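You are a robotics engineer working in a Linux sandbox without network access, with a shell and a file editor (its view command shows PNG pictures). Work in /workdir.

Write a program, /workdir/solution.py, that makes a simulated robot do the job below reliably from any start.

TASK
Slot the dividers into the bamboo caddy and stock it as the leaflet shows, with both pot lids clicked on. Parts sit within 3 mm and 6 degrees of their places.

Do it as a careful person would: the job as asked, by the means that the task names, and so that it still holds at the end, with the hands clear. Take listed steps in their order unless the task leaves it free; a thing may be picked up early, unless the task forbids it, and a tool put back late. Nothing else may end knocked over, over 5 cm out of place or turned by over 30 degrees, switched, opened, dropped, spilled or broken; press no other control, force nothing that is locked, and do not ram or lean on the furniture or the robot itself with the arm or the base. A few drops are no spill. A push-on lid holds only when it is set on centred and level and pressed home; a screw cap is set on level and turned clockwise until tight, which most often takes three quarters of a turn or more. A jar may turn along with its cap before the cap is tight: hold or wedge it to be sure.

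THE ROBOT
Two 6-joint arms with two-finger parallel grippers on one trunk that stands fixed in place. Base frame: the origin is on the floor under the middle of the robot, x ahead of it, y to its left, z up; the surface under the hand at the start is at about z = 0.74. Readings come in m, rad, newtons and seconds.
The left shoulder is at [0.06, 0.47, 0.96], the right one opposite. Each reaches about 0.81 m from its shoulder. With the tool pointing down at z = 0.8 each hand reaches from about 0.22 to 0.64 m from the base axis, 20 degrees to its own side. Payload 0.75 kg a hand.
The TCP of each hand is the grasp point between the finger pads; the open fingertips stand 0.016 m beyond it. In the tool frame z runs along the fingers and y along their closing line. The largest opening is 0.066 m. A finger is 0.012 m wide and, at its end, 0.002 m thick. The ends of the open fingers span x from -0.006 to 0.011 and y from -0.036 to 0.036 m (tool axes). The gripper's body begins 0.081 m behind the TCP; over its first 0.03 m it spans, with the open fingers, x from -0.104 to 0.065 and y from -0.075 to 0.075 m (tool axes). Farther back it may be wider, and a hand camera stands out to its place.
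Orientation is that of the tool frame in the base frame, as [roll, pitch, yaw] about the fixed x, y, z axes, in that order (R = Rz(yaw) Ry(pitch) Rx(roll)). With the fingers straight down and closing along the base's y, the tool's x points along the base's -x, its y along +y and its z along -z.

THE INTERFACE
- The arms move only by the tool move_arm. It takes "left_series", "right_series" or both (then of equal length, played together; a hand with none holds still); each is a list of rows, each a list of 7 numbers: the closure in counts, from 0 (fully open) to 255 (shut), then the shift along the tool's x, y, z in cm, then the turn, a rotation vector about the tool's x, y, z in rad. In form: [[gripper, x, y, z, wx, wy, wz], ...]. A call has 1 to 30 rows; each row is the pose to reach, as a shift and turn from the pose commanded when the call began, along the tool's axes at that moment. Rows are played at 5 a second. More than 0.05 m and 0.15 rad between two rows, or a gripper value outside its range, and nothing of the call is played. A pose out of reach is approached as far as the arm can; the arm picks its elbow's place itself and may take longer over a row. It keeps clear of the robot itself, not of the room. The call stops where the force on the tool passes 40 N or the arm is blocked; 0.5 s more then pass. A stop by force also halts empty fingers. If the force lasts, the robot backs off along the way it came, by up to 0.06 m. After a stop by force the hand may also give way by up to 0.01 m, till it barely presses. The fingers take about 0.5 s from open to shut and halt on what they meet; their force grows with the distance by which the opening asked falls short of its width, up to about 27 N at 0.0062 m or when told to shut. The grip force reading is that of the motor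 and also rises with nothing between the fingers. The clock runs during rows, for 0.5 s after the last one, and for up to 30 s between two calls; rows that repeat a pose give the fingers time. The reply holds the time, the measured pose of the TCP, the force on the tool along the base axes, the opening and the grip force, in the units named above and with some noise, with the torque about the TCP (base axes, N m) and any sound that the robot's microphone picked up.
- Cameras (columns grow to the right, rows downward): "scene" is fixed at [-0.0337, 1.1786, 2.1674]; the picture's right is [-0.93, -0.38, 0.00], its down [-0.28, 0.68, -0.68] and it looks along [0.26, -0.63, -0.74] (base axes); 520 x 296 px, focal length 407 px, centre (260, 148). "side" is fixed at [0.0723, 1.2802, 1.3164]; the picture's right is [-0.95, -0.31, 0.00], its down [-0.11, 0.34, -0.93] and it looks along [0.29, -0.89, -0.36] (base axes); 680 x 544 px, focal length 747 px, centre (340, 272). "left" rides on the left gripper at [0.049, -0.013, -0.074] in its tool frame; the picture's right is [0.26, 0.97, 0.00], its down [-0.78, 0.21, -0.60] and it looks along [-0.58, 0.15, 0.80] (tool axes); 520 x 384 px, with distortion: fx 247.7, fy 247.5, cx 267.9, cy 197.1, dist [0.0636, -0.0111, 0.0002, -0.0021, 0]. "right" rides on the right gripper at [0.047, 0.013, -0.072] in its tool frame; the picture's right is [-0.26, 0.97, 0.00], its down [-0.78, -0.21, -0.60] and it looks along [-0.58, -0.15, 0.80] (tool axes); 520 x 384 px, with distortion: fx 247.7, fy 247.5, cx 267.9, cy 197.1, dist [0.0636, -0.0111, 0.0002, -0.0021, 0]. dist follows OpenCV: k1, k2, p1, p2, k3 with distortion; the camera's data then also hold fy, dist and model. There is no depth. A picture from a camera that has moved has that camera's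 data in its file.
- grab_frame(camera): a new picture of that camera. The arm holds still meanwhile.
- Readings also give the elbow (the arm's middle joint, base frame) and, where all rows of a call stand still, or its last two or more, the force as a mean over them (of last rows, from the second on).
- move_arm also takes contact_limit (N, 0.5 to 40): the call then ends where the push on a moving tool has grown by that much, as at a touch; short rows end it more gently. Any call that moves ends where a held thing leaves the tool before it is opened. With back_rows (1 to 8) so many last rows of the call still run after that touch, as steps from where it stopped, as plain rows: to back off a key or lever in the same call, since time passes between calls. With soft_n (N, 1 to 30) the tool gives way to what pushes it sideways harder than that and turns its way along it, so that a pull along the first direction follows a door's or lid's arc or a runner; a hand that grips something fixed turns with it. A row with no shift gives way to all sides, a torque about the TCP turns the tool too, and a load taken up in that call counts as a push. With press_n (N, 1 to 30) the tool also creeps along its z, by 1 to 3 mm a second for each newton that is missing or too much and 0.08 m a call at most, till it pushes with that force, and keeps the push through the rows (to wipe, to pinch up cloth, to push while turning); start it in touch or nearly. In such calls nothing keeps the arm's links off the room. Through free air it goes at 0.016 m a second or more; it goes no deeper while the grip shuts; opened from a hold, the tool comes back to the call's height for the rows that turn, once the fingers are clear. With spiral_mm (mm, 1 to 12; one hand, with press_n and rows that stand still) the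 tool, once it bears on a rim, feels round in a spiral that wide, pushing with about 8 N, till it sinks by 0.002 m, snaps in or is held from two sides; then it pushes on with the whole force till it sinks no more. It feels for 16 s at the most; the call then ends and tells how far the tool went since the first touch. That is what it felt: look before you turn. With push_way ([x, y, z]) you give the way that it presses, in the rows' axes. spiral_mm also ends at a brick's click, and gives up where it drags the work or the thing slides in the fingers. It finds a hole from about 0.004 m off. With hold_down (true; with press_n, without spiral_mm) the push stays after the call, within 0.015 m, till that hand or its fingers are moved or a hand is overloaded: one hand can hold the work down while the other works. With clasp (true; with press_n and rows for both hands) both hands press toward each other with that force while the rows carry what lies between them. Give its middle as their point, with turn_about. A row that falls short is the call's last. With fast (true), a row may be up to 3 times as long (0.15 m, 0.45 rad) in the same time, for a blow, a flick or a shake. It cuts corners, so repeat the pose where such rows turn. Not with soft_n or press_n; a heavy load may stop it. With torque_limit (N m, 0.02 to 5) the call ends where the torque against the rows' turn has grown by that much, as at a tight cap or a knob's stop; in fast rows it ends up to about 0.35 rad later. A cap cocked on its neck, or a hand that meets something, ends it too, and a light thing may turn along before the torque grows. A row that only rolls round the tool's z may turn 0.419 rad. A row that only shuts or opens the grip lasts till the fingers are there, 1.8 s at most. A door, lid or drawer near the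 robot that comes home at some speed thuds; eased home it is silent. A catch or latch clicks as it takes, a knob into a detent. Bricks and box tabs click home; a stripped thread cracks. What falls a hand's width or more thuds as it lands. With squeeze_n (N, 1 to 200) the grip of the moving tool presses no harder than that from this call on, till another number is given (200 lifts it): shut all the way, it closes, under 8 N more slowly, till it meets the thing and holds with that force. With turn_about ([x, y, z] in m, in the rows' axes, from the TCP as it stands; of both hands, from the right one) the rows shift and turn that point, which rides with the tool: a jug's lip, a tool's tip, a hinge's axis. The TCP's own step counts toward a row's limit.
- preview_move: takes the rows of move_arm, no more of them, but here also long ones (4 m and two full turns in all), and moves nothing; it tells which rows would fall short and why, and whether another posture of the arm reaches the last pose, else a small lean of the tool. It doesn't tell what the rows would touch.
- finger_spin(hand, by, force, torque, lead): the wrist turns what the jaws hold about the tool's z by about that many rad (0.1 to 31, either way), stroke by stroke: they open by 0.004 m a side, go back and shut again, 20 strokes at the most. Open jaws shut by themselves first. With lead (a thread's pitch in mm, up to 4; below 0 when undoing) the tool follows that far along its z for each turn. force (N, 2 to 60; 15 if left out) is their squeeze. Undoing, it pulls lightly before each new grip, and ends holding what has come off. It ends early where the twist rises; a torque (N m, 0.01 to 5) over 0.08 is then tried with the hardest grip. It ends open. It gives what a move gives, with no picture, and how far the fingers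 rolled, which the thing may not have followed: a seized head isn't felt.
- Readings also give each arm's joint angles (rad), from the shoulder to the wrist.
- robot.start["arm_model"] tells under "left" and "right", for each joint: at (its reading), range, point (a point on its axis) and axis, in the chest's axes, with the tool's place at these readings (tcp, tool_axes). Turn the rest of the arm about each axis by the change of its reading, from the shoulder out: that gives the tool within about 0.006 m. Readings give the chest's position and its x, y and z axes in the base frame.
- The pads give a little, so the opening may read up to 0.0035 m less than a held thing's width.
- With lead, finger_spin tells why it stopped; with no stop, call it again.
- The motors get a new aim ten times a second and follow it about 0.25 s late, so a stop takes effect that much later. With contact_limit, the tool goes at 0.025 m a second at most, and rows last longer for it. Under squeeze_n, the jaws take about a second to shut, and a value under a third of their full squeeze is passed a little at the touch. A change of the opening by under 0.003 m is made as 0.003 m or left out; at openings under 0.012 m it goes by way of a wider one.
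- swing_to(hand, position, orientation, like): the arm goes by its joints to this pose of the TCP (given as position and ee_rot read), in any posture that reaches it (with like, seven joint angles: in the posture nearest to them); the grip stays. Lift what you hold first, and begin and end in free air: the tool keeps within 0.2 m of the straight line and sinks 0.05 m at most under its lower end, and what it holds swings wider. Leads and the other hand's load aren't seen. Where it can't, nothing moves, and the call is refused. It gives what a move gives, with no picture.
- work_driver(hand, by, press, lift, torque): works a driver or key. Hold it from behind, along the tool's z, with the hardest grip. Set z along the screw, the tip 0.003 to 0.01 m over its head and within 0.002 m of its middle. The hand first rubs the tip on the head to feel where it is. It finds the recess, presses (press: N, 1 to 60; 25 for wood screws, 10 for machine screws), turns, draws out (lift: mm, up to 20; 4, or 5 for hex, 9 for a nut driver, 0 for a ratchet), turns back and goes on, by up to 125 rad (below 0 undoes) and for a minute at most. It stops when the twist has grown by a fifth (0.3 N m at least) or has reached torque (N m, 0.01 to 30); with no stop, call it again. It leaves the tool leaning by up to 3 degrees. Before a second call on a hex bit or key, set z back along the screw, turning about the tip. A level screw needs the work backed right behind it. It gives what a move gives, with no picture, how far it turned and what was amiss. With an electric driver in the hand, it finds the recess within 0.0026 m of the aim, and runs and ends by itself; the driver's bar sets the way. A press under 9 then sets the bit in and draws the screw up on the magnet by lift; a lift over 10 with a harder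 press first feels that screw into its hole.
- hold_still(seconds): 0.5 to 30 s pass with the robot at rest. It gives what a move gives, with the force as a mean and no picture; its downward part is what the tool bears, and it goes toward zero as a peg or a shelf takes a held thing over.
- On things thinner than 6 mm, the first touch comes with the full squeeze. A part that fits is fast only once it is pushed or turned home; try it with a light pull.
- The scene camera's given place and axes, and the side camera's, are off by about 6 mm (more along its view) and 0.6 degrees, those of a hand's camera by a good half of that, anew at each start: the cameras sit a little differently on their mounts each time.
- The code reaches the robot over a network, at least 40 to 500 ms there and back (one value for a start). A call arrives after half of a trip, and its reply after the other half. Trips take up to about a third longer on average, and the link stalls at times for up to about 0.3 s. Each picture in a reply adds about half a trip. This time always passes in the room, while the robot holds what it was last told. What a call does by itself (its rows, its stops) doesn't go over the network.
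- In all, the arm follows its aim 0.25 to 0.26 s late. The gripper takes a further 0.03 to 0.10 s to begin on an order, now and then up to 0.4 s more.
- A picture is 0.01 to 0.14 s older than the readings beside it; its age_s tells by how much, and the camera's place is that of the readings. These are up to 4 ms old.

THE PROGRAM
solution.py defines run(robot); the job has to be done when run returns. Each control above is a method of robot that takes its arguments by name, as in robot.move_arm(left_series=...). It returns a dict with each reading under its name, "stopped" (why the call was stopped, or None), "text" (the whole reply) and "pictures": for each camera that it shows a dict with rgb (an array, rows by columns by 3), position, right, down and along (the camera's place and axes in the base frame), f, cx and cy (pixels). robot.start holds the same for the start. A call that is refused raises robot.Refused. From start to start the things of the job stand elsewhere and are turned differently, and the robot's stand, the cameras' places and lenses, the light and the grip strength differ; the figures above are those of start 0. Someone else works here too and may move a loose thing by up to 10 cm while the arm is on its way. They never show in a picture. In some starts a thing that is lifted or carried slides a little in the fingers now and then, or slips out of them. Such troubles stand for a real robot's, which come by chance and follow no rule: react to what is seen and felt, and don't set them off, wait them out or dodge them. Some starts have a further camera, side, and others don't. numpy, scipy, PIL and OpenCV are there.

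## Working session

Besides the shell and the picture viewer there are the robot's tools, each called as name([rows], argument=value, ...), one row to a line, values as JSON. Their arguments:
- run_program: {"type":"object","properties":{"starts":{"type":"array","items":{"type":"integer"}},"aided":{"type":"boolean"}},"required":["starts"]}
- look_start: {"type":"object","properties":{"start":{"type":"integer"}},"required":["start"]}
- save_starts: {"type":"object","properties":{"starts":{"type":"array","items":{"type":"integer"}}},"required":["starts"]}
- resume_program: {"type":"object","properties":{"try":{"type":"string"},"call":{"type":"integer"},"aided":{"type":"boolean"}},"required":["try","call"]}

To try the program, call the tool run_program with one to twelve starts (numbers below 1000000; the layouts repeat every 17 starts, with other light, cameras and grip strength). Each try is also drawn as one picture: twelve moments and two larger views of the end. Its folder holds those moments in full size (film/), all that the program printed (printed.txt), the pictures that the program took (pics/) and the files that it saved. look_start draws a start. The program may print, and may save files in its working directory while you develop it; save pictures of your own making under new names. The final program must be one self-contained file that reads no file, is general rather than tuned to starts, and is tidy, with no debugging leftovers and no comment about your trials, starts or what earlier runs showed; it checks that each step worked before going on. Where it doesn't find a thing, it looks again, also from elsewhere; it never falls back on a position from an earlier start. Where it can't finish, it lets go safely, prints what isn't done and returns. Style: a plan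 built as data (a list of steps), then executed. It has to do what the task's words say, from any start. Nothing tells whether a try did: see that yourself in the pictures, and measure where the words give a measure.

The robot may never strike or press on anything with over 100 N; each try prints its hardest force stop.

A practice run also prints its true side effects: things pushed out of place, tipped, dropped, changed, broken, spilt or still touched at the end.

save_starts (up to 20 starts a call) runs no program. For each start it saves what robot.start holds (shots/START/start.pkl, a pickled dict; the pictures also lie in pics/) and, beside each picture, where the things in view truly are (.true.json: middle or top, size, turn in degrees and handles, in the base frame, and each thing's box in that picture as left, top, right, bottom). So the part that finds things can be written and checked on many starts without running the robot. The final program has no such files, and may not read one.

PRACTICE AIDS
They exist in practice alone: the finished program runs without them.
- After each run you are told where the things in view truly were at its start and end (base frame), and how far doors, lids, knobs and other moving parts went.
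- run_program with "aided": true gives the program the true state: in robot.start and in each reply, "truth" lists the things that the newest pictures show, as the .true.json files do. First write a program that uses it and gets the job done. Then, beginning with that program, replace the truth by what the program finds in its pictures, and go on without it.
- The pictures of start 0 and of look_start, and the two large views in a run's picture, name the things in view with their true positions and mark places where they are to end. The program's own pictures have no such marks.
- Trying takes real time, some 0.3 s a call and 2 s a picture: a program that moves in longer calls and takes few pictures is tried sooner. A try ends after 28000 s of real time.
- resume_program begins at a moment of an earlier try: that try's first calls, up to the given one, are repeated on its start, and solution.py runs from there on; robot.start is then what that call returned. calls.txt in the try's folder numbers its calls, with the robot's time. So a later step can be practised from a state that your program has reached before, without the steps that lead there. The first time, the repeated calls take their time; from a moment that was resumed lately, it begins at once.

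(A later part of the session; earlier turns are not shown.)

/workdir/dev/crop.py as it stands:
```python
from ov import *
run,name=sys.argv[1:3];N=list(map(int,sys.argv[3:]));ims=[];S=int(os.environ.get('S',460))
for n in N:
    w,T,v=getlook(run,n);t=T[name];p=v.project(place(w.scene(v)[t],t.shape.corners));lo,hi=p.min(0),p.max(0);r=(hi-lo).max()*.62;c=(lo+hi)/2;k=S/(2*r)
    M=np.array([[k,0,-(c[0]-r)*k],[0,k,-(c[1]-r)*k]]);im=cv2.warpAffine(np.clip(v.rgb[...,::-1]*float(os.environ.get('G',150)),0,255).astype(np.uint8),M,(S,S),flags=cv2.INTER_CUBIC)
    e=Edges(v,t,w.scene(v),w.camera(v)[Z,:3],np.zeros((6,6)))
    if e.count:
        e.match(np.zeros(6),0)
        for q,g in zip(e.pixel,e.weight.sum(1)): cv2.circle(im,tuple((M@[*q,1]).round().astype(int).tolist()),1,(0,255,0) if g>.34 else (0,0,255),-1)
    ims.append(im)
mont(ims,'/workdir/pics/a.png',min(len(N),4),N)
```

run_program(starts=[11,13,14,16,37,38], aided=true)

```text
start 11: the program ran to its end; ended at 1331 s after 589 calls; force stops 0; side effects: none; picture: runs/021_start11/film.png
truly, at the start (base frame, m): bamboo caddy middle [0.439, 0.055, 0.762], turned 96.0 degrees; long divider middle [0.297, 0.063, 0.764], turned -63.0 degrees; short divider middle [0.295, 0.36, 0.764], turned -91.0 degrees; short divider middle [0.335, 0.36, 0.764], turned -91.0 degrees; short divider middle [0.375, 0.359, 0.764], turned -91.0 degrees; mini shampoo middle [0.578, 0.029, 0.785], turned -113.0 degrees; mini conditioner middle [0.6, 0.13, 0.785], turned -23.0 degrees; mini shower gel middle [0.248, -0.198, 0.785], turned 174.0 degrees; mini lotion middle [0.466, -0.13, 0.785], turned -101.0 degrees; swab pot middle [0.38, 0.448, 0.769], turned 89.0 degrees; cotton pad pot middle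 [0.475, 0.381, 0.769], turned 107.0 degrees; shower cap box middle [0.379, -0.251, 0.77], turned 130.0 degrees; bath cube box middle [0.628, -0.293, 0.77], turned 106.0 degrees; pot lid middle [0.594, 0.219, 0.754], turned 120.0 degrees; pot lid middle [0.305, 0.489, 0.754], turned -21.0 degrees; slotted rest middle [0.297, 0.063, 0.748], turned -63.0 degrees
truly, at the end (base frame, m): bamboo caddy middle [0.444, 0.049, 0.762], turned 96.0 degrees; long divider middle [0.443, 0.049, 0.766], turned -84.0 degrees; short divider middle [0.438, 0.1, 0.766], turned -174.0 degrees; short divider middle [0.443, 0.049, 0.766], turned -174.0 degrees; short divider middle [0.449, -0.002, 0.766], turned -174.0 degrees; mini shampoo middle [0.427, -0.029, 0.793], turned -106.0 degrees; mini conditioner middle [0.615, 0.196, 0.758], turned -32.0 degrees; mini shower gel middle [0.248, -0.198, 0.785], turned 174.0 degrees; mini lotion middle [0.466, -0.13, 0.785], turned -101.0 degrees; swab pot middle [0.38, 0.448, 0.769], turned 89.0 degrees; cotton pad pot middle [0.475, 0.381, 0.769], turned 107.0 degrees; shower cap box middle [0.379, -0.251, 0.77], turned 130.0 degrees; bath cube box middle [0.628, -0.293, 0.77], turned 106.0 degrees; pot lid middle [0.585, 0.226, 0.754], turned 120.0 degrees; pot lid middle [0.305, 0.489, 0.754], turned -21.0 degrees; slotted rest middle [0.333, 0.36, 0.748], turned -91.0 degrees
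T: left arm was stopped: stopped in row 10 (left hand): the 
T: conditioner isn't found.
T: conditioner isn't found.
T: conditioner isn't found.
T: conditioner isn't found.
T: conditioner isn't found.
Stopping, as the conditioner could not be put in its place.
Not done: conditioner on the caddy, shower gel on the caddy,
calls 589 clock 1330.4 cpu 97 wall 922

start 13: the program ran to its end; ended at 2110 s after 1012 calls; force stops 0; side effects: none; picture: runs/021_start13/film.png
truly, at the start (base frame, m): bamboo caddy middle [0.466, -0.084, 0.762], turned 102.0 degrees; long divider middle [0.274, -0.147, 0.764], turned -71.0 degrees; short divider middle [0.375, 0.217, 0.764], turned -114.0 degrees; short divider middle [0.411, 0.201, 0.764], turned -114.0 degrees; short divider middle [0.448, 0.184, 0.764], turned -114.0 degrees; mini shampoo middle [0.587, -0.081, 0.785], turned 89.0 degrees; mini conditioner middle [0.597, -0.171, 0.785], turned -156.0 degrees; mini shower gel middle [0.411, -0.43, 0.785], turned -11.0 degrees; mini lotion middle [0.42, -0.357, 0.785], turned -35.0 degrees; swab pot middle [0.337, 0.367, 0.769], turned 126.0 degrees; cotton pad pot middle [0.637, 0.205, 0.769], turned 95.0 degrees; shower cap box middle [0.604, -0.394, 0.77], turned -68.0 degrees; bath cube box middle [0.579, -0.261, 0.77], turned 30.0 degrees; pot lid middle [0.27, -0.005, 0.754], turned -80.0 degrees; pot lid middle [0.601, 0.07, 0.754], turned -166.0 degrees; slotted rest middle [0.411, 0.201, 0.748], turned -114.0 degrees
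truly, at the end (base frame, m): bamboo caddy middle [0.466, -0.084, 0.762], turned 102.0 degrees; long divider middle [0.465, -0.084, 0.766], turned -78.0 degrees; short divider middle [0.455, -0.034, 0.766], turned -168.0 degrees; short divider middle [0.466, -0.084, 0.766], turned -168.0 degrees; short divider middle [0.476, -0.134, 0.766], turned -169.0 degrees; mini shampoo middle [0.456, -0.164, 0.793], turned 114.0 degrees; mini conditioner middle [0.445, -0.115, 0.793], turned -98.0 degrees; mini shower gel middle [0.435, -0.063, 0.793], turned 4.0 degrees; mini lotion middle [0.424, -0.013, 0.793], turned -38.0 degrees; swab pot middle [0.506, -0.155, 0.777], turned 119.0 degrees; cotton pad pot middle [0.475, -0.005, 0.777], turned 60.0 degrees; shower cap box middle [0.495, -0.103, 0.778], turned -79.0 degrees; bath cube box middle [0.485, -0.053, 0.778], turned 101.0 degrees; pot lid middle [0.475, -0.005, 0.813], turned -77.0 degrees; pot lid middle [0.506, -0.155, 0.813], turned 176.0 degrees; slotted rest middle [0.409, 0.202, 0.748], turned -113.0 degrees
T: swab pot isn't where it was.
T: swab pot isn't where it was.
T: lid 2 isn't where it was.
False 0.2/0.3 0.5/1.4 1.5/1.4 1.4/2.1 0.7/1.4 1.3/1.3 3.5/3.9 0.6/1.2
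T: swab pot isn't where it was.
T: swab pot isn't where it was.
False 0.2/0.3 0.6/1.4 1.5/1.4 1.4/2.1 0.7/1.4 1.3/1.3 3.4/3.9 0.5/1.3
True 0.3/0.3 0.6/1.4 1.6/1.4 1.5/2.1 0.7/1.4 1.3/1.3 0.7/1.2 0.5/1.2
The caddy is stocked and both lids are clicked on.
calls 1012 clock 2110.0 cpu 178 wall 1564

start 14: the program ran to its end; ended at 1117 s after 642 calls; force stops 1, the hardest at 48 N; side effects: none; picture: runs/021_start14/film.png
truly, at the start (base frame, m): bamboo caddy middle [0.403, 0.032, 0.762], turned 103.0 degrees; long divider middle [0.266, 0.134, 0.764], turned -100.0 degrees; short divider middle [0.213, 0.337, 0.764], turned -82.0 degrees; short divider middle [0.252, 0.342, 0.764], turned -82.0 degrees; short divider middle [0.292, 0.348, 0.764], turned -82.0 degrees; mini shampoo middle [0.427, -0.185, 0.785], turned 48.0 degrees; mini conditioner middle [0.486, -0.274, 0.785], turned -46.0 degrees; mini shower gel middle [0.53, -0.139, 0.785], turned -22.0 degrees; mini lotion middle [0.577, -0.036, 0.785], turned 16.0 degrees; swab pot middle [0.43, 0.283, 0.769], turned 146.0 degrees; cotton pad pot middle [0.48, 0.206, 0.769], turned -30.0 degrees; shower cap box middle [0.539, 0.124, 0.77], turned 66.0 degrees; bath cube box middle [0.257, -0.161, 0.77], turned 136.0 degrees; pot lid middle [0.559, 0.288, 0.754], turned 138.0 degrees; pot lid middle [0.383, 0.472, 0.754], turned -133.0 degrees; slotted rest middle [0.266, 0.134, 0.748], turned -100.0 degrees
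truly, at the end (base frame, m): bamboo caddy middle [0.408, 0.031, 0.762], turned 100.0 degrees; long divider middle [0.396, 0.097, 0.792], turned 100.0 degrees; short divider middle [0.213, 0.337, 0.764], turned -82.0 degrees; short divider middle [0.252, 0.342, 0.764], turned -82.0 degrees; short divider middle [0.292, 0.348, 0.764], turned -82.0 degrees; mini shampoo middle [0.427, -0.185, 0.785], turned 48.0 degrees; mini conditioner middle [0.486, -0.274, 0.785], turned -46.0 degrees; mini shower gel middle [0.53, -0.139, 0.785], turned -22.0 degrees; mini lotion middle [0.577, -0.036, 0.785], turned 16.0 degrees; swab pot middle [0.43, 0.283, 0.769], turned 146.0 degrees; cotton pad pot middle [0.48, 0.206, 0.769], turned -30.0 degrees; shower cap box middle [0.539, 0.124, 0.77], turned 66.0 degrees; bath cube box middle [0.257, -0.161, 0.77], turned 136.0 degrees; pot lid middle [0.559, 0.288, 0.754], turned 138.0 degrees; pot lid middle [0.383, 0.472, 0.754], turned -133.0 degrees; slotted rest middle [0.252, 0.342, 0.748], turned -82.0 degrees
T: left arm was stopped: stopped in row 7 (left hand): the h
T: long divider doesn't go in.
T: long divider doesn't go in.
T: long divider doesn't go in.
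T: left arm was stopped: stopped in row 8 (left hand): the f
T: long divider isn't where it was.
Stopping, as the long divider could not be put in its place.
Not done: long divider on the caddy, short divider on the ca
calls 642 clock 1116.6 cpu 104 wall 998

start 16: the program ran to its end; ended at 729 s after 394 calls; force stops 0; side effects: none; picture: runs/021_start16/film.png
truly, at the start (base frame, m): bamboo caddy middle [0.519, 0.114, 0.762], turned 110.0 degrees; long divider middle [0.342, 0.086, 0.764], turned -92.0 degrees; short divider middle [0.288, 0.308, 0.764], turned -99.0 degrees; short divider middle [0.328, 0.301, 0.764], turned -99.0 degrees; short divider middle [0.367, 0.295, 0.764], turned -99.0 degrees; mini shampoo middle [0.423, -0.168, 0.785], turned -166.0 degrees; mini conditioner middle [0.538, -0.192, 0.785], turned -1.0 degrees; mini shower gel middle [0.611, -0.062, 0.785], turned 20.0 degrees; mini lotion middle [0.424, -0.071, 0.785], turned -24.0 degrees; swab pot middle [0.388, 0.193, 0.769], turned 166.0 degrees; cotton pad pot middle [0.439, 0.284, 0.769], turned 158.0 degrees; shower cap box middle [0.354, -0.128, 0.77], turned 19.0 degrees; bath cube box middle [0.319, -0.246, 0.77], turned 47.0 degrees; pot lid middle [0.482, 0.378, 0.754], turned 95.0 degrees; pot lid middle [0.442, 0.498, 0.754], turned 40.0 degrees; slotted rest middle [0.328, 0.301, 0.748], turned -99.0 degrees
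truly, at the end (base frame, m): bamboo caddy middle [0.523, 0.111, 0.762], turned 110.0 degrees; long divider middle [0.522, 0.111, 0.766], turned -70.0 degrees; short divider middle [0.505, 0.159, 0.766], turned -160.0 degrees; short divider middle [0.522, 0.111, 0.766], turned -160.0 degrees; short divider middle [0.54, 0.063, 0.766], turned -160.0 degrees; mini shampoo middle [0.525, 0.03, 0.793], turned 169.0 degrees; mini conditioner middle [0.507, 0.08, 0.793], turned 48.0 degrees; mini shower gel middle [0.611, -0.062, 0.785], turned 20.0 degrees; mini lotion middle [0.424, -0.071, 0.785], turned -24.0 degrees; swab pot middle [0.388, 0.193, 0.769], turned 166.0 degrees; cotton pad pot middle [0.439, 0.284, 0.769], turned 158.0 degrees; shower cap box middle [0.354, -0.128, 0.77], turned 19.0 degrees; bath cube box middle [0.319, -0.246, 0.77], turned 47.0 degrees; pot lid middle [0.482, 0.378, 0.754], turned 95.0 degrees; pot lid middle [0.442, 0.498, 0.754], turned 40.0 degrees; slotted rest middle [0.324, 0.303, 0.748], turned -99.0 degrees
T: shower gel isn't where it was.
T: shower gel isn't where it was.
T: shower gel isn't where it was.
T: shower gel isn't where it was.
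T: shower gel isn't where it was.
T: shower gel isn't where it was.
Stopping, as the shower gel could not be put in its place.
Not done: shower gel on the caddy, lotion on the caddy, show
calls 394 clock 729.0 cpu 71 wall 572

start 37: the program ran to its end; ended at 1584 s after 865 calls; force stops 0; side effects: none; picture: runs/021_start37/film.png
truly, at the start (base frame, m): bamboo caddy middle [0.528, -0.021, 0.762], turned 81.0 degrees; long divider middle [0.314, 0.016, 0.764], turned -84.0 degrees; short divider middle [0.311, 0.238, 0.764], turned -83.0 degrees; short divider middle [0.35, 0.243, 0.764], turned -83.0 degrees; short divider middle [0.39, 0.247, 0.764], turned -83.0 degrees; mini shampoo middle [0.389, -0.202, 0.785], turned -69.0 degrees; mini conditioner middle [0.326, -0.346, 0.785], turned 145.0 degrees; mini shower gel middle [0.569, -0.222, 0.785], turned 31.0 degrees; mini lotion middle [0.451, -0.294, 0.785], turned 92.0 degrees; swab pot middle [0.487, 0.37, 0.769], turned 171.0 degrees; cotton pad pot middle [0.557, 0.192, 0.769], turned 146.0 degrees; shower cap box middle [0.369, -0.101, 0.77], turned -147.0 degrees; bath cube box middle [0.477, -0.208, 0.77], turned -46.0 degrees; pot lid middle [0.395, 0.042, 0.754], turned 18.0 degrees; pot lid middle [0.636, 0.292, 0.754], turned 52.0 degrees; slotted rest middle [0.35, 0.243, 0.748], turned -83.0 degrees
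truly, at the end (base frame, m): bamboo caddy middle [0.537, -0.019, 0.762], turned 80.0 degrees; long divider middle [0.536, -0.019, 0.766], turned -100.0 degrees; short divider middle [0.544, 0.032, 0.766], turned 170.0 degrees; short divider middle [0.536, -0.019, 0.766], turned 170.0 degrees; short divider middle [0.528, -0.07, 0.766], turned 170.0 degrees; mini shampoo middle [0.499, -0.09, 0.793], turned -93.0 degrees; mini conditioner middle [0.506, -0.039, 0.793], turned 134.0 degrees; mini shower gel middle [0.516, 0.01, 0.793], turned 36.0 degrees; mini lotion middle [0.524, 0.059, 0.793], turned 97.0 degrees; swab pot middle [0.548, -0.1, 0.777], turned 151.0 degrees; cotton pad pot middle [0.576, 0.051, 0.777], turned 105.0 degrees; shower cap box middle [0.557, -0.048, 0.778], turned 171.0 degrees; bath cube box middle [0.566, 0.002, 0.778], turned -100.0 degrees; pot lid middle [0.548, -0.1, 0.813], turned -8.0 degrees; pot lid middle [0.576, 0.051, 0.813], turned 15.0 degrees; slotted rest middle [0.349, 0.243, 0.748], turned -84.0 degrees
T: swab pot isn't where it was.
False 1.2/0.3 1.3/1.9 2.2/3.1 1.9/2.8 1.1/1.0 0.9/0.4 1.5/2.0 1.6/1.3
True 1.3/0.3 1.5/1.9 1.4/0.4 1.4/1.7 1.1/1.0 1.0/0.4 1.4/2.0 1.7/1.7
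The caddy is stocked and both lids are clicked on.
calls 865 clock 1583.6 cpu 134 wall 1255

start 38: the program ran to its end; ended at 1637 s after 695 calls; force stops 0; side effects: none; picture: runs/021_start38/film.png
truly, at the start (base frame, m): bamboo caddy middle [0.518, 0.005, 0.762], turned 109.0 degrees; long divider middle [0.367, -0.01, 0.764], turned -75.0 degrees; short divider middle [0.359, 0.216, 0.764], turned -72.0 degrees; short divider middle [0.397, 0.228, 0.764], turned -72.0 degrees; short divider middle [0.435, 0.241, 0.764], turned -72.0 degrees; mini shampoo middle [0.677, 0.065, 0.785], turned -175.0 degrees; mini conditioner middle [0.506, -0.291, 0.785], turned -53.0 degrees; mini shower gel middle [0.654, -0.094, 0.785], turned 13.0 degrees; mini lotion middle [0.64, -0.373, 0.785], turned 110.0 degrees; swab pot middle [0.632, 0.188, 0.769], turned 96.0 degrees; cotton pad pot middle [0.549, 0.234, 0.769], turned -116.0 degrees; shower cap box middle [0.378, -0.435, 0.77], turned 72.0 degrees; bath cube box middle [0.428, -0.191, 0.77], turned -12.0 degrees; pot lid middle [0.72, 0.281, 0.754], turned -166.0 degrees; pot lid middle [0.574, 0.302, 0.754], turned 79.0 degrees; slotted rest middle [0.367, -0.01, 0.748], turned -75.0 degrees
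truly, at the end (base frame, m): bamboo caddy middle [0.522, 0.008, 0.762], turned 108.0 degrees; long divider middle [0.521, 0.008, 0.766], turned -72.0 degrees; short divider middle [0.505, 0.056, 0.766], turned -162.0 degrees; short divider middle [0.522, 0.008, 0.766], turned -162.0 degrees; short divider middle [0.537, -0.04, 0.766], turned -162.0 degrees; mini shampoo middle [0.52, -0.074, 0.793], turned 157.0 degrees; mini conditioner middle [0.562, -0.234, 0.758], turned 171.0 degrees; mini shower gel middle [0.654, -0.094, 0.785], turned 13.0 degrees; mini lotion middle [0.64, -0.373, 0.785], turned 110.0 degrees; swab pot middle [0.632, 0.188, 0.769], turned 96.0 degrees; cotton pad pot middle [0.549, 0.234, 0.769], turned -116.0 degrees; shower cap box middle [0.378, -0.435, 0.77], turned 72.0 degrees; bath cube box middle [0.428, -0.191, 0.77], turned -12.0 degrees; pot lid middle [0.72, 0.281, 0.754], turned -166.0 degrees; pot lid middle [0.574, 0.302, 0.754], turned 79.0 degrees; slotted rest middle [0.396, 0.228, 0.748], turned -71.0 degrees
T: short divider 1 doesn't go in.
T: right arm was stopped: stopped in row 5 (right hand): the
T: conditioner isn't found.
T: conditioner isn't found.
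T: conditioner isn't found.
T: conditioner isn't found.
T: conditioner isn't found.
Stopping, as the conditioner could not be put in its place.
Not done: conditioner on the caddy, shower gel on the caddy,
calls 695 clock 1637.2 cpu 111 wall 1098
```

```bash
cd /workdir && for s in 11 38; do echo == $s; grep -n -B14 -A6 "held thing\|left the tool" runs/021_start$s/log.txt | cut -c1-230 | head -36; done
```

```text
== 11
203-    reach z=129.1 [-1.7 -0.1 -3.0 0.2 -0.0 0.3] F [-1  2 -8]
204-  look 79 l shampoo=71 | rel [0.3 0.6 -0.1 0.0 0.0 0.1] | err [-2.1 -0.1 0.2] tilt 0 z [8.0 98.0]
205-  look 80 r shampoo=68 | rel [0.5 0.4 -0.1 0.0 -0.0 0.1] | err [-1.9 -0.3 0.1] tilt 0 z [8.0 98.0]
206-PICK conditioner left tilt 30 v [-4.1 4.1 91.9] call 299 t 638.4
207-  look 81 l conditioner=93 | err [-2.0 0.2 -0.0] tilt 0 z [0.0 90.0]
208-    reach z=117.9 [1.4 1.3 0.4 -0.5 0.2 0.1] F [-6  3  5]
209-  look 82 l conditioner=62 | err [-2.5 0.4 0.0] tilt 0 z [0.0 90.0]
210-    reach z=107.9 [-2.2 0.8 -1.4 -0.2 -0.3 0.1] F [ 4 -3  6]
211-    trim 1
212-    reach z=97.9 [0.1 0.3 0.7 0.2 0.3 0.0] F [ 4 -2  6]
213-    reach z=91.9 [1.3 0.0 0.4 0.1 0.2 0.1] F [ 4 -3  5]
214-    fingers -> 22.2 12.9
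215-PLACE conditioner caddy [-25.5 25.5 8.0] call 311
216-    reach z=109.9 [1.3 0.0 -0.5 -0.1 0.3 -0.0] F [  0   0 -11]
217:   text: heard: thud stopped in row 10 (left hand): the held thing left the tool; the commanded pose is now the measured one
218:## Trying again, as the left arm was stopped: stopped in row 10 (left hand): the held thing left the tool; the commanded pose is now the measured one.
219-SEARCH conditioner call 314
220-## Trying again, as the conditioner isn't found.
221-SEARCH conditioner call 367
222-## Trying again, as the conditioner isn't found.
223-SEARCH conditioner call 421
224-## Trying again, as the conditioner isn't found.
== 38
259-    reach z=125.2 [-6.8 1.2 -3.3 -0.3 -0.6 0.6] F [ 10 -10  -8]
260-  look 99 l shampoo=72 | rel [-0.9 -0.3 -0.1 -0.0 -0.0 0.2] | err [1.4 -5.4 0.1] tilt 0 z [8.0 98.0]
261-  look 100 r shampoo=90 | rel [-0.2 -0.9 -0.3 0.0 -0.0 0.2] | err [1.8 -6.5 -0.0] tilt 0 z [8.0 98.0]
262-PICK conditioner right tilt 22 v [-3.9 1.0 91.7] call 400 t 895.7
263-  look 101 r conditioner=85 | err [-1.3 -7.8 -0.0] tilt 0 z [0.0 90.0]
264-    reach z=117.7 [-0.1 1.8 1.1 -0.3 0.1 -0.2] F [3 2 6]
265-  look 102 r conditioner=82 | err [-1.0 -7.6 -0.1] tilt 0 z [0.0 90.0]
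266-    reach z=107.6 [-0.7 0.7 -0.8 -0.4 -0.0 -0.2] F [4 2 6]
267-    trim 1
268-    reach z=97.6 [0.5 -0.5 1.4 0.3 0.3 -0.1] F [0 0 5]
269-    reach z=91.6 [-1.8 0.6 -0.8 -0.1 -0.1 0.2] F [4 2 7]
270-    fingers -> 22.1 12.5
271-PLACE conditioner caddy [-25.5 25.5 8.0] call 413
272-    reach z=112.1 [2.0 1.1 3.0 0.1 0.5 -0.1] F [ -1  -2 -12]
273:   text: stopped in row 5 (right hand): the held thing left the tool; the commanded pose is now the measured one
274:## Trying again, as the right arm was stopped: stopped in row 5 (right hand): the held thing left the tool; the commanded pose is now the measured one.
275-SEARCH conditioner call 416
276-## Trying again, as the conditioner isn't found.
277-SEARCH conditioner call 472
278-## Trying again, as the conditioner isn't found.
279-SEARCH conditioner call 528
280-## Trying again, as the conditioner isn't found.
```

```bash
cd /workdir && grep -v "^    trim" runs/021_start14/log.txt | head -90 | cut -c1-200
```

```text
SURVEY missing [] call 57
PICK long divider left tilt 0 v [24.0 -0.0 39.0] call 57 t 124.5
  look 1 l longd=92 | err [-3.4 -1.6 0.2] tilt 0 z [6.0 42.0]
    reach z=71.2 [-0.7 0.6 -1.3 -0.3 -0.6 0.2] F [ 1 -2  6]
  look 2 l longd=83 | err [-3.3 -1.9 0.3] tilt 0 z [6.0 42.0]
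    reach z=61.3 [-0.6 0.6 -2.0 -0.1 -0.3 0.1] F [ 2 -2  6]
    reach z=51.3 [0.4 -0.3 0.3 0.3 0.2 0.1] F [-2  0  6]
    reach z=45.3 [-0.0 0.5 -0.0 0.3 0.1 0.1] F [-2  0  6]
    fingers -> 3.8 32.9
PLACE long divider caddy [0.0 0.0 8.0] call 69
   text: stopped in row 7 (left hand): the held thing left the tool; the commanded pose is now the measured one
## Trying again, as the left arm was stopped: stopped in row 7 (left hand): the held thing left the tool; the commanded pose is now the measured one.
    reach z=113.2 [-1.4 2.3 -4.7 -0.7 -0.6 0.0] F [ 1  0 -9]
SEARCH long divider call 72
  found [273.2 196.3 740.0] call 81
PICK long divider left tilt 0 v [24.0 0.0 39.0] call 81 t 197.6
  look 3 l longd=48 | err [8.7 61.1 -6.0] tilt 0 z [6.0 42.0]
    reach z=65.0 [1.2 0.2 -0.2 -0.1 -0.3 0.1] F [ 1 -2  6]
  look 4 l longd=43 | err [9.0 61.9 -6.0] tilt 0 z [6.0 42.0]
    reach z=55.0 [-0.2 0.3 -0.1 0.1 -0.3 0.0] F [-1  1  6]
    reach z=45.0 [0.9 -1.7 0.8 0.7 0.5 -0.1] F [-4  4  6]
    reach z=39.0 [-1.1 0.3 -1.1 0.2 0.0 -0.1] F [-2  1  6]
    fingers -> 3.8 32.7
PLACE long divider caddy [0.0 0.0 8.0] call 93
    reach z=60.0 [0.9 -1.1 2.0 0.0 -0.2 0.0] F [ 4 -4 -7]
  look 5 l  | rel [0.5 1.5 54.6 -0.1 -0.5 -0.1] hand [-0.0 0.0 0.0 0.0] | err [-18.0 61.8 -5.2] tilt 0 z [67.0 105.0]
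    refit longd 55->71 [-8.9 -0.0 0.6 -0.0 -0.5 0.0]
  look 6 r longd=71 | rel [-10.0 1.2 59.7 -0.4 -0.7 -0.0] hand [-10.5 -0.3 4.8 -0.3] | err [-14.6 51.5 -0.0] tilt 0 z [67.0 105.0]
    reach z=51.2 [-1.2 1.2 -0.0 0.1 -0.0 0.1] F [ 15 -19  -5]
  look 7 r longd=74 | rel [-0.5 -1.0 38.3 -0.4 0.5 -0.1] hand [-10.6 -0.3 4.7 -0.2] | err [-14.0 51.6 -1.5] tilt 1 z [47.0 86.0]
    dip 7.2 went 7.9 [-12  14   3]
    reach z=35.2 [-0.5 -1.0 1.2 -0.0 0.4 -0.1] F [-1  0  6]
  look 8 r longd=73 | rel [-2.0 -1.0 29.7 0.0 2.7 -0.1] hand [-12.4 -0.3 5.6 2.0] | err [-14.7 50.7 -4.2] tilt 3 z [36.0 83.0]
    reach z=56.2 [0.3 -0.6 0.2 0.1 0.3 0.1] F [ 0  2 -8]
  look 9 l  | rel [0.5 0.2 48.1 0.2 0.2 0.2] hand [-12.4 -0.3 5.7 2.1] | err [-14.7 50.5 -1.7] tilt 1 z [57.0 95.0]
  look 10 r longd=62 | rel [0.8 0.1 48.4 0.2 0.3 0.2] hand [-12.1 -0.4 6.0 2.1] | err [-14.8 50.7 -1.4] tilt 1 z [57.0 95.0]
    reach z=51.2 [-0.7 -2.2 1.8 -0.5 0.5 -0.1] F [-4  7  3]
  look 11 r longd=74 | rel [-3.4 -1.0 39.9 -0.1 0.7 -0.1] hand [-13.5 -0.4 5.6 2.2] | err [-14.2 49.7 -1.0] tilt 1 z [48.0 87.0]
  look 12 r longd=76 | rel [1.5 -0.4 38.9 -0.2 0.0 -0.1] hand [-12.4 -0.4 5.8 2.1] | err [-13.9 51.1 -0.9] tilt 0 z [48.0 85.0]
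    dip 7.0 went 4.6 [ 1 -2  6]
    reach z=35.2 [-0.7 0.3 0.7 0.0 0.4 0.2] F [-5  8  6]
  look 13 r longd=76 | rel [-3.5 0.3 29.5 0.0 3.0 0.2] hand [-15.6 -0.5 6.9 4.7] | err [-14.6 49.0 -3.3] tilt 3 z [36.0 83.0]
    reach z=56.2 [2.7 0.0 -4.6 0.1 -0.3 0.4] F [-10  16  -1]
  look 14 l  | rel [3.1 0.4 43.4 0.2 -0.3 0.5] hand [-15.7 -0.5 6.9 4.7] | err [-14.8 49.3 -1.5] tilt 0 z [52.0 89.0]
  look 15 r longd=71 | rel [2.2 0.3 43.9 0.2 0.3 0.5] hand [-16.7 -0.5 7.3 5.3] | err [-14.6 48.6 -0.9] tilt 0 z [52.0 89.0]
    reach z=51.2 [2.9 1.0 -2.3 0.2 -0.2 -0.1] F [-12  17   0]
  look 16 r longd=75 | rel [-0.3 0.4 39.2 -0.1 0.1 0.3] hand [-16.8 -0.5 7.1 5.1] | err [-14.2 48.2 -0.6] tilt 0 z [48.0 85.0]
    dip 7.4 went 7.5 [-11  14   2]
    reach z=35.2 [0.7 -0.5 0.8 -0.2 -0.3 0.1] F [-4  7  4]
  look 17 r longd=75 | rel [-0.6 -0.4 29.4 -0.2 2.8 0.0] hand [-18.4 -0.4 7.8 8.2] | err [-13.7 48.0 -3.4] tilt 3 z [36.0 83.0]
    reach z=56.2 [0.7 0.5 -0.2 -0.1 0.0 -0.1] F [-14  18   0]
  look 18 l  | rel [1.0 1.0 47.7 -0.0 -0.0 -0.0] hand [-18.4 -0.4 7.9 8.2] | err [-14.1 48.3 -1.1] tilt 0 z [56.0 93.0]
  look 19 r longd=71 | rel [1.0 1.0 48.2 -0.0 0.2 -0.0] hand [-18.4 -0.5 8.2 8.5] | err [-14.1 48.4 -0.6] tilt 0 z [56.0 93.0]
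    reach z=51.2 [2.5 -0.2 -0.3 0.2 -0.3 0.3] F [-15  18   1]
  look 20 r longd=76 | rel [-1.8 -1.8 39.7 -0.2 0.4 -0.2] hand [-18.7 -0.4 8.4 8.4] | err [-13.9 48.1 -1.1] tilt 1 z [48.0 86.0]
    dip 8.4 went 10.2 [-12  17   2]
    reach z=35.2 [-0.4 -0.9 0.1 0.0 -0.1 0.0] F [1 0 4]
  look 21 r longd=73 | rel [-2.0 -0.8 29.4 -0.0 3.6 0.0] hand [-20.9 -0.5 9.4 12.1] | err [-14.0 47.7 -3.4] tilt 4 z [34.0 83.0]
    reach z=56.2 [0.9 -0.4 -0.9 0.2 0.1 -0.0] F [-14  20   1]
  look 22 l  | rel [0.9 -0.3 46.9 0.2 0.0 0.0] hand [-20.9 -0.4 9.4 12.1] | err [-14.8 47.4 -0.9] tilt 0 z [55.0 92.0]
  look 23 r longd=71 | rel [1.2 -0.3 47.1 0.3 0.3 0.0] hand [-20.7 -0.5 9.5 12.3] | err [-14.9 47.7 -0.6] tilt 0 z [55.0 92.0]
    reach z=51.3 [2.1 -0.4 -0.1 0.3 -0.1 -0.0] F [-11  17   2]
  look 24 r longd=76 | rel [-0.9 -1.2 39.0 -0.1 -0.0 0.1] hand [-20.7 -0.4 9.5 11.9] | err [-14.5 47.8 0.3] tilt 0 z [47.0 84.0]
    dip 7.0 went 5.1 [-6  7  6]
    reach z=35.3 [-1.5 -1.1 2.8 0.1 0.2 0.2] F [ 2 -3  5]
  look 25 r longd=76 | rel [-2.6 -1.0 31.2 0.1 2.3 0.2] hand [-22.2 -0.4 10.0 14.0] | err [-14.5 47.8 -2.6] tilt 3 z [37.0 82.0]
    reach z=56.3 [-1.8 0.0 0.2 -0.1 0.3 -0.2] F [-4  7  2]
  look 26 l  | rel [-1.9 0.2 48.2 -0.1 0.3 -0.1] hand [-22.2 -0.4 10.1 14.0] | err [-13.8 47.6 -0.5] tilt 1 z [56.0 94.0]
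  look 27 r longd=75 | rel [-1.8 0.2 48.4 -0.2 0.5 -0.1] hand [-22.2 -0.4 10.2 14.3] | err [-13.9 47.7 -0.3] tilt 1 z [56.0 94.0]
    reach z=51.3 [0.2 0.7 -0.1 0.1 -0.2 -0.1] F [-12  15   2]
  look 28 r longd=83 | rel [-2.3 0.9 39.8 -0.2 0.2 -0.1] hand [-22.3 -0.4 10.3 14.1] | err [-14.4 48.0 0.1] tilt 0 z [47.0 85.0]
    dip 8.2 went 4.7 [-13  19   3]
    reach z=35.3 [-1.0 -1.0 4.5 -0.1 -0.0 0.1] F [-10  12   4]
  look 29 r longd=76 | rel [-1.5 -0.9 32.3 -0.1 1.6 0.1] hand [-23.2 -0.4 10.5 15.7] | err [-13.8 47.5 -1.4] tilt 2 z [39.0 82.0]
    reach z=56.3 [-3.2 -1.5 5.8 0.2 0.8 0.1] F [-16  21   0]
  look 30 l  | rel [-3.6 -1.4 53.9 0.2 0.9 0.2] hand [-23.2 -0.4 10.5 15.7] | err [-14.9 47.6 -0.8] tilt 1 z [61.0 101.0]
  look 31 r longd=73 | rel [-3.5 -1.4 54.0 0.2 1.1 0.1] hand [-23.2 -0.4 10.6 15.9] | err [-14.9 47.7 -0.6] tilt 1 z [61.0 101.0]
## Trying again, as the long divider doesn't go in.
    reach z=145.7 [-0.3 0.8 -2.9 -0.0 -0.3 0.1] F [ 1 -2 -7]
PLACE long divider long rest [0.0 0.0 6.0] call 166
    reach z=168.4 [-0.1 1.1 -8.9 -0.5 -1.0 -0.1] F [-3  4 -7]
  look 32 l  | rel [-1.6 0.1 36.1 -0.4 0.8 0.2] hand [-23.2 -0.4 10.6 15.9] | err [6.1 48.1 0.2] tilt 1 z [41.0 80.0]
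  look 33 r longd=67 | rel [-1.2 0.1 35.8 -0.4 0.6 0.2] hand [-22.7 -0.4 10.5 15.7] | err [5.6 48.6 -0.1] tilt 1 z [41.0 80.0]
    reach z=23.0 [-0.4 0.4 1.1 -0.2 0.0 0.1] F [-4  7  5]
  look 34 r longd=58 | rel [-1.6 -1.9 14.4 -0.6 0.5 -0.2] hand [-22.5 -0.5 10.6 15.7] | err [6.0 48.7 -0.5] tilt 1 z [20.0 58.0]
    dip 9.4 went 9.0 [-3  6  4]
    reach z=7.0 [0.8 0.9 0.4 0.1 -0.3 -0.2] F [-3  6  4]
  look 35 r longd=61 | rel [0.4 -0.4 1.0 0.1 -0.0 -0.3] hand [-22.6 -0.5 10.1 16.0] | err [5.9 49.1 0.0] tilt 0 z [7.0 43.0]
    reach z=4.5 [-0.2 -0.6 1.4 -0.0 0.1 -0.3] F [0 1 5]
  look 36 r longd=62 | rel [-0.5 -0.7 -0.1 -0.0 0.2 -0.3] hand [-23.0 -0.6 10.0 16.1] | err [6.0 49.2 -0.1] tilt 0 z [6.0 42.0]
```

```bash
cd /workdir && for f in runs/0{17,18,19,20,21}_start*/log.txt; do n=$(grep -c "held thing left the tool; the commanded pose is now the measured one$" $f); echo -n "$(echo $f | cut -d/ -f2):$n "; done; echo; for f in runs/0{17,18,19,20}_start*/log.txt; do grep -q "held thing left" $f && { echo $f; grep -B4 -A5 "text:.*held thing left" $f | cut -c1-170; }; done; grep -n "refit" runs/021_start*/log.txt | grep -v "caddy" | cut -c10-120 | head -40
```

```text
017_start2:0 017_start9:0 018_start2:0 018_start9:0 019_start0:0 019_start1:0 019_start10:0 019_start12:0 019_start2:0 019_start3:0 019_start5:0 019_start6:0 019_start7:0 019_start8:0 020_start20:1 020_start21:1 020_start29:0 020_start32:0 021_start11:1 021_start13:0 021_start14:1 021_start16:0 021_start37:0 021_start38:1 
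runs/020_start20/log.txt
    reach z=77.3 [1.9 0.5 -0.7 0.2 0.3 0.1] F [ 4 -5  5]
    fingers -> 40.3 7.1
PLACE bath cube box None [390.0 -40.0 740.0] call 723
    reach z=98.8 [-7.0 -2.1 6.4 0.5 -0.6 0.0] F [  4  -4 -11]
   text: stopped in row 5 (left hand): the held thing left the tool; the commanded pose is now the measured one
## Trying again, as the left arm was stopped: stopped in row 5 (left hand): the held thing left the tool; the commanded pose is now the measured one.
SEARCH bath cube box call 726
  found [553.4 2.2 747.3] call 735
PICK swab pot left tilt 0 v [0.0 0.0 60.0] call 735 t 1637.0
  look 153 l swabpot=100 | err [-10.1 2.2 0.1] tilt 0 z [0.0 58.0]
runs/020_start21/log.txt
    reach z=97.7 [0.8 -0.4 -0.2 0.3 0.1 -0.2] F [10  5 -6]
    reach z=91.7 [-1.2 1.2 -0.9 -0.0 -0.3 0.3] F [-4 -1  5]
    fingers -> 22.3 13.0
PLACE lotion caddy [76.5 25.5 8.0] call 541
   text: stopped in row 6 (right hand): the held thing left the tool; the commanded pose is now the measured one
## Trying again, as the right arm was stopped: stopped in row 6 (right hand): the held thing left the tool; the commanded pose is now the measured one.
    reach z=162.9 [-11.1 1.8 -9.0 -0.9 -1.2 0.1] F [-2 -1 -9]
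SEARCH lotion call 544
  found [638.4 -380.7 740.0] call 554
PICK lotion right tilt 37 v [-6.5 3.7 91.7] call 554 t 1240.6
start13/log.txt:68:    refit shortd1 42->80 [-0.4 -0.1 -4.9 -0.1 0.7 -0.0]
start13/log.txt:277:    refit showergel 18->61 [-0.0 -0.3 -11.2 -0.3 0.1 -0.0]
start13/log.txt:430:    refit showergel 34->51 [3.2 -0.2 0.0 -0.0 0.0 -0.0]
start13/log.txt:573:    refit showergel 23->40 [-1.2 -3.0 -0.0 0.0 0.0 0.0]
start14/log.txt:29:    refit longd 55->71 [-8.9 -0.0 0.6 -0.0 -0.5 0.0]
start14/log.txt:244:    refit longd 40->57 [5.8 -0.1 0.1 0.0 0.3 0.1]
start14/log.txt:289:    refit longd 44->60 [6.4 -0.3 0.7 0.0 0.4 0.1]
start14/log.txt:337:    refit longd 40->53 [8.1 -0.9 -1.4 -1.4 -5.1 -0.6]
start14/log.txt:345:    refit longd 33->50 [-5.0 -0.5 -1.6 -0.9 6.3 0.2]
start14/log.txt:346:    refit longd 50->62 [4.3 -0.5 -2.5 -1.2 -3.8 -0.6]
start14/log.txt:360:    refit longd 25->60 [-15.0 -3.0 7.6 -1.1 11.9 1.6]
start14/log.txt:375:    refit longrest 57->90 [-16.8 0.1 -0.0 0.0 -0.0 0.4]
start14/log.txt:405:    refit longd 35->51 [7.4 -0.7 0.0 -0.1 0.0 1.7]
start37/log.txt:371:    refit shampoo 31->56 [-2.5 3.0 0.0 0.0 -0.0 0.0]
start37/log.txt:505:    refit shampoo 37->50 [1.8 -2.0 0.0 -0.0 0.0 -0.0]
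```

```bash
cd /workdir && sed -n 1,14p runs/021_start16/log.txt | cut -c1-150 >/dev/null; grep -A14 "PICK shower gel" runs/021_start16/log.txt | head -24 | cut -c1-170; grep -B3 -A4 "isn't where it was" runs/021_start13/log.txt runs/021_start37/log.txt | cut -c14-170 | head -80
```

```text
PICK shower gel right tilt 56 v [-11.7 -3.1 89.9] call 318 t 568.4
  look 76 r showergel=12 | err [-1.6 -0.4 -0.1] tilt 0 z [0.0 90.0]
## Trying again, as the shower gel isn't where it was.
SEARCH shower gel call 322
  found [609.1 -61.0 740.0] call 332
PICK shower gel right tilt 56 v [-11.7 -3.1 89.9] call 332 t 597.5
  look 77 r showergel=17 | err [-1.9 1.0 -0.0] tilt 0 z [0.0 90.0]
## Trying again, as the shower gel isn't where it was.
SEARCH shower gel call 336
  found [609.1 -61.0 740.0] call 346
PICK shower gel right tilt 56 v [-11.7 -3.1 89.9] call 346 t 625.0
  look 78 r showergel=20 | err [-1.9 1.0 -0.0] tilt 0 z [0.0 90.0]
## Trying again, as the shower gel isn't where it was.
SEARCH shower gel call 350
  found [609.1 -60.5 740.0] call 360
PICK shower gel right tilt 56 v [-11.7 -3.1 89.9] call 360 t 653.0
  look 79 r showergel=8 | err [-1.9 1.5 -0.0] tilt 0 z [0.0 90.0]
## Trying again, as the shower gel isn't where it was.
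SEARCH shower gel call 364
  found [609.0 -60.3 740.0] call 373
PICK shower gel right tilt 56 v [-11.7 -3.1 89.9] call 373 t 679.9
  look 80 r showergel=8 | err [-2.0 1.7 -0.0] tilt 0 z [0.0 90.0]
## Trying again, as the shower gel isn't where it was.
SEARCH shower gel call 377
t13/log.txt-  look 182 r swabpot=44 | err [-2.2 -0.8 10.9] tilt 0 z [8.0 66.0]
t13/log.txt-    reach z=116.8 [-0.6 -0.1 0.6 0.1 -0.0 -0.1] F [3 3 6]
t13/log.txt-  look 183 r swabpot=27 | err [-2.3 -0.7 10.9] tilt 0 z [8.0 66.0]
t13/log.txt:## Trying again, as the swab pot isn't where it was.
t13/log.txt-    reach z=166.1 [-0.5 0.6 2.0 -0.0 -0.3 0.1] F [-1 -2 -8]
t13/log.txt-SEARCH swab pot call 770
t13/log.txt-  found [502.0 -158.0 747.8] call 781
t13/log.txt-PICK swab pot right tilt 12 ^ [-2.1 -0.6 82.4] call 781 t 1590.5
t13/log.txt-  look 184 r swabpot=39 | err [-2.0 -1.0 10.3] tilt 0 z [8.0 66.0]
t13/log.txt-    reach z=116.2 [0.2 -0.0 -2.2 -0.1 0.3 0.1] F [4 2 5]
t13/log.txt-  look 185 r longd=37 swabpot=29 | err [-2.0 -1.0 10.3] tilt 0 z [8.0 66.0]
t13/log.txt:## Trying again, as the swab pot isn't where it was.
t13/log.txt-    reach z=168.4 [-0.5 -0.2 0.6 0.2 -0.1 -0.3] F [-1  0 -8]
t13/log.txt-SEARCH swab pot call 788
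t13/log.txt-  found [501.8 -158.0 747.7] call 799
t13/log.txt-PICK lid 2 left tilt 22 ^ [1.1 4.0 31.6] call 799 t 1631.5
t13/log.txt-  look 186 l lid2=100 | err [-2.4 -1.0 0.3] tilt 0 z [0.0 28.0]
t13/log.txt-    reach z=57.9 [-0.4 1.0 0.7 -0.2 0.1 0.1] F [0 0 5]
t13/log.txt-  look 187 l lid2=0 | err [-66.4 21.0 0.3] tilt 0 z [0.0 28.0]
t13/log.txt:## Trying again, as the lid 2 isn't where it was.
t13/log.txt-    reach z=106.9 [-0.9 -0.0 0.0 -0.2 0.1 0.1] F [ -1   2 -10]
t13/log.txt-SEARCH lid 2 call 809
t13/log.txt-  found [332.6 -28.5 740.0] call 820
t13/log.txt-PICK lid 2 right tilt 22 ^ [-3.6 -2.1 31.6] call 820 t 1683.6

t13/log.txt-  look 209 r swabpot=37 | err [-2.4 -0.9 10.4] tilt 0 z [8.0 66.0]
t13/log.txt-    reach z=116.3 [0.5 -0.3 -0.5 0.3 -0.0 -0.2] F [3 2 6]
t13/log.txt-  look 210 r swabpot=27 | err [-2.4 -0.9 10.4] tilt 0 z [8.0 66.0]
t13/log.txt:## Trying again, as the swab pot isn't where it was.
t13/log.txt-    reach z=167.2 [-2.1 -0.2 1.4 0.2 -0.5 0.2] F [ 0  0 -8]
t13/log.txt-SEARCH swab pot call 921
t13/log.txt-  found [502.0 -157.8 747.7] call 931
t13/log.txt-PICK swab pot right tilt 12 ^ [-2.2 0.0 82.4] call 931 t 1911.6
t13/log.txt-  look 211 r swabpot=33 | err [-1.9 -0.8 10.2] tilt 0 z [8.0 66.0]
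t13/log.txt-    reach z=116.1 [0.8 -0.7 -2.0 -0.0 0.2 -0.1] F [3 2 5]
t13/log.txt-  look 212 r swabpot=27 | err [-1.9 -0.8 10.2] tilt 0 z [8.0 66.0]
t13/log.txt:## Trying again, as the swab pot isn't where it was.
t13/log.txt-    reach z=168.2 [0.1 0.1 -0.9 0.1 0.1 0.1] F [ 4  2 -6]
t13/log.txt-SEARCH swab pot call 938
t13/log.txt-  found [501.8 -157.9 747.9] call 948
t13/log.txt-  look 213 l 

t37/log.txt-  look 121 r swabpot=98 | err [-7.3 1.4 0.4] tilt 0 z [0.0 58.0]
t37/log.txt-    reach z=88.6 [-6.7 -0.9 -1.6 -0.1 -0.8 -0.3] F [0 2 4]
t37/log.txt-  look 122 r swabpot=11 | err [-75.3 52.4 0.4] tilt 0 z [0.0 58.0]
t37/log.txt:## Trying again, as the swab pot isn't where it was.
t37/log.txt-    reach z=144.1 [0.7 -0.1 1.3 -0.5 0.2 -0.1] F [-1  0 -9]
t37/log.txt-SEARCH swab pot call 552
t37/log.txt-  found [366.6 92.1 740.0] call 564
t37/log.txt-PICK swab pot right tilt 37 v [4.2 -7.3 62.2] call 564 t 1036.0
```

```bash
cd /workdir/dev && K=0.9 python ov.py 021_start16 76 79 && cp ../pics/a.png ../pics/b.png; S=380 python crop.py 021_start13 "swab pot" 182 183 210 213
```

```text
(no output)
```

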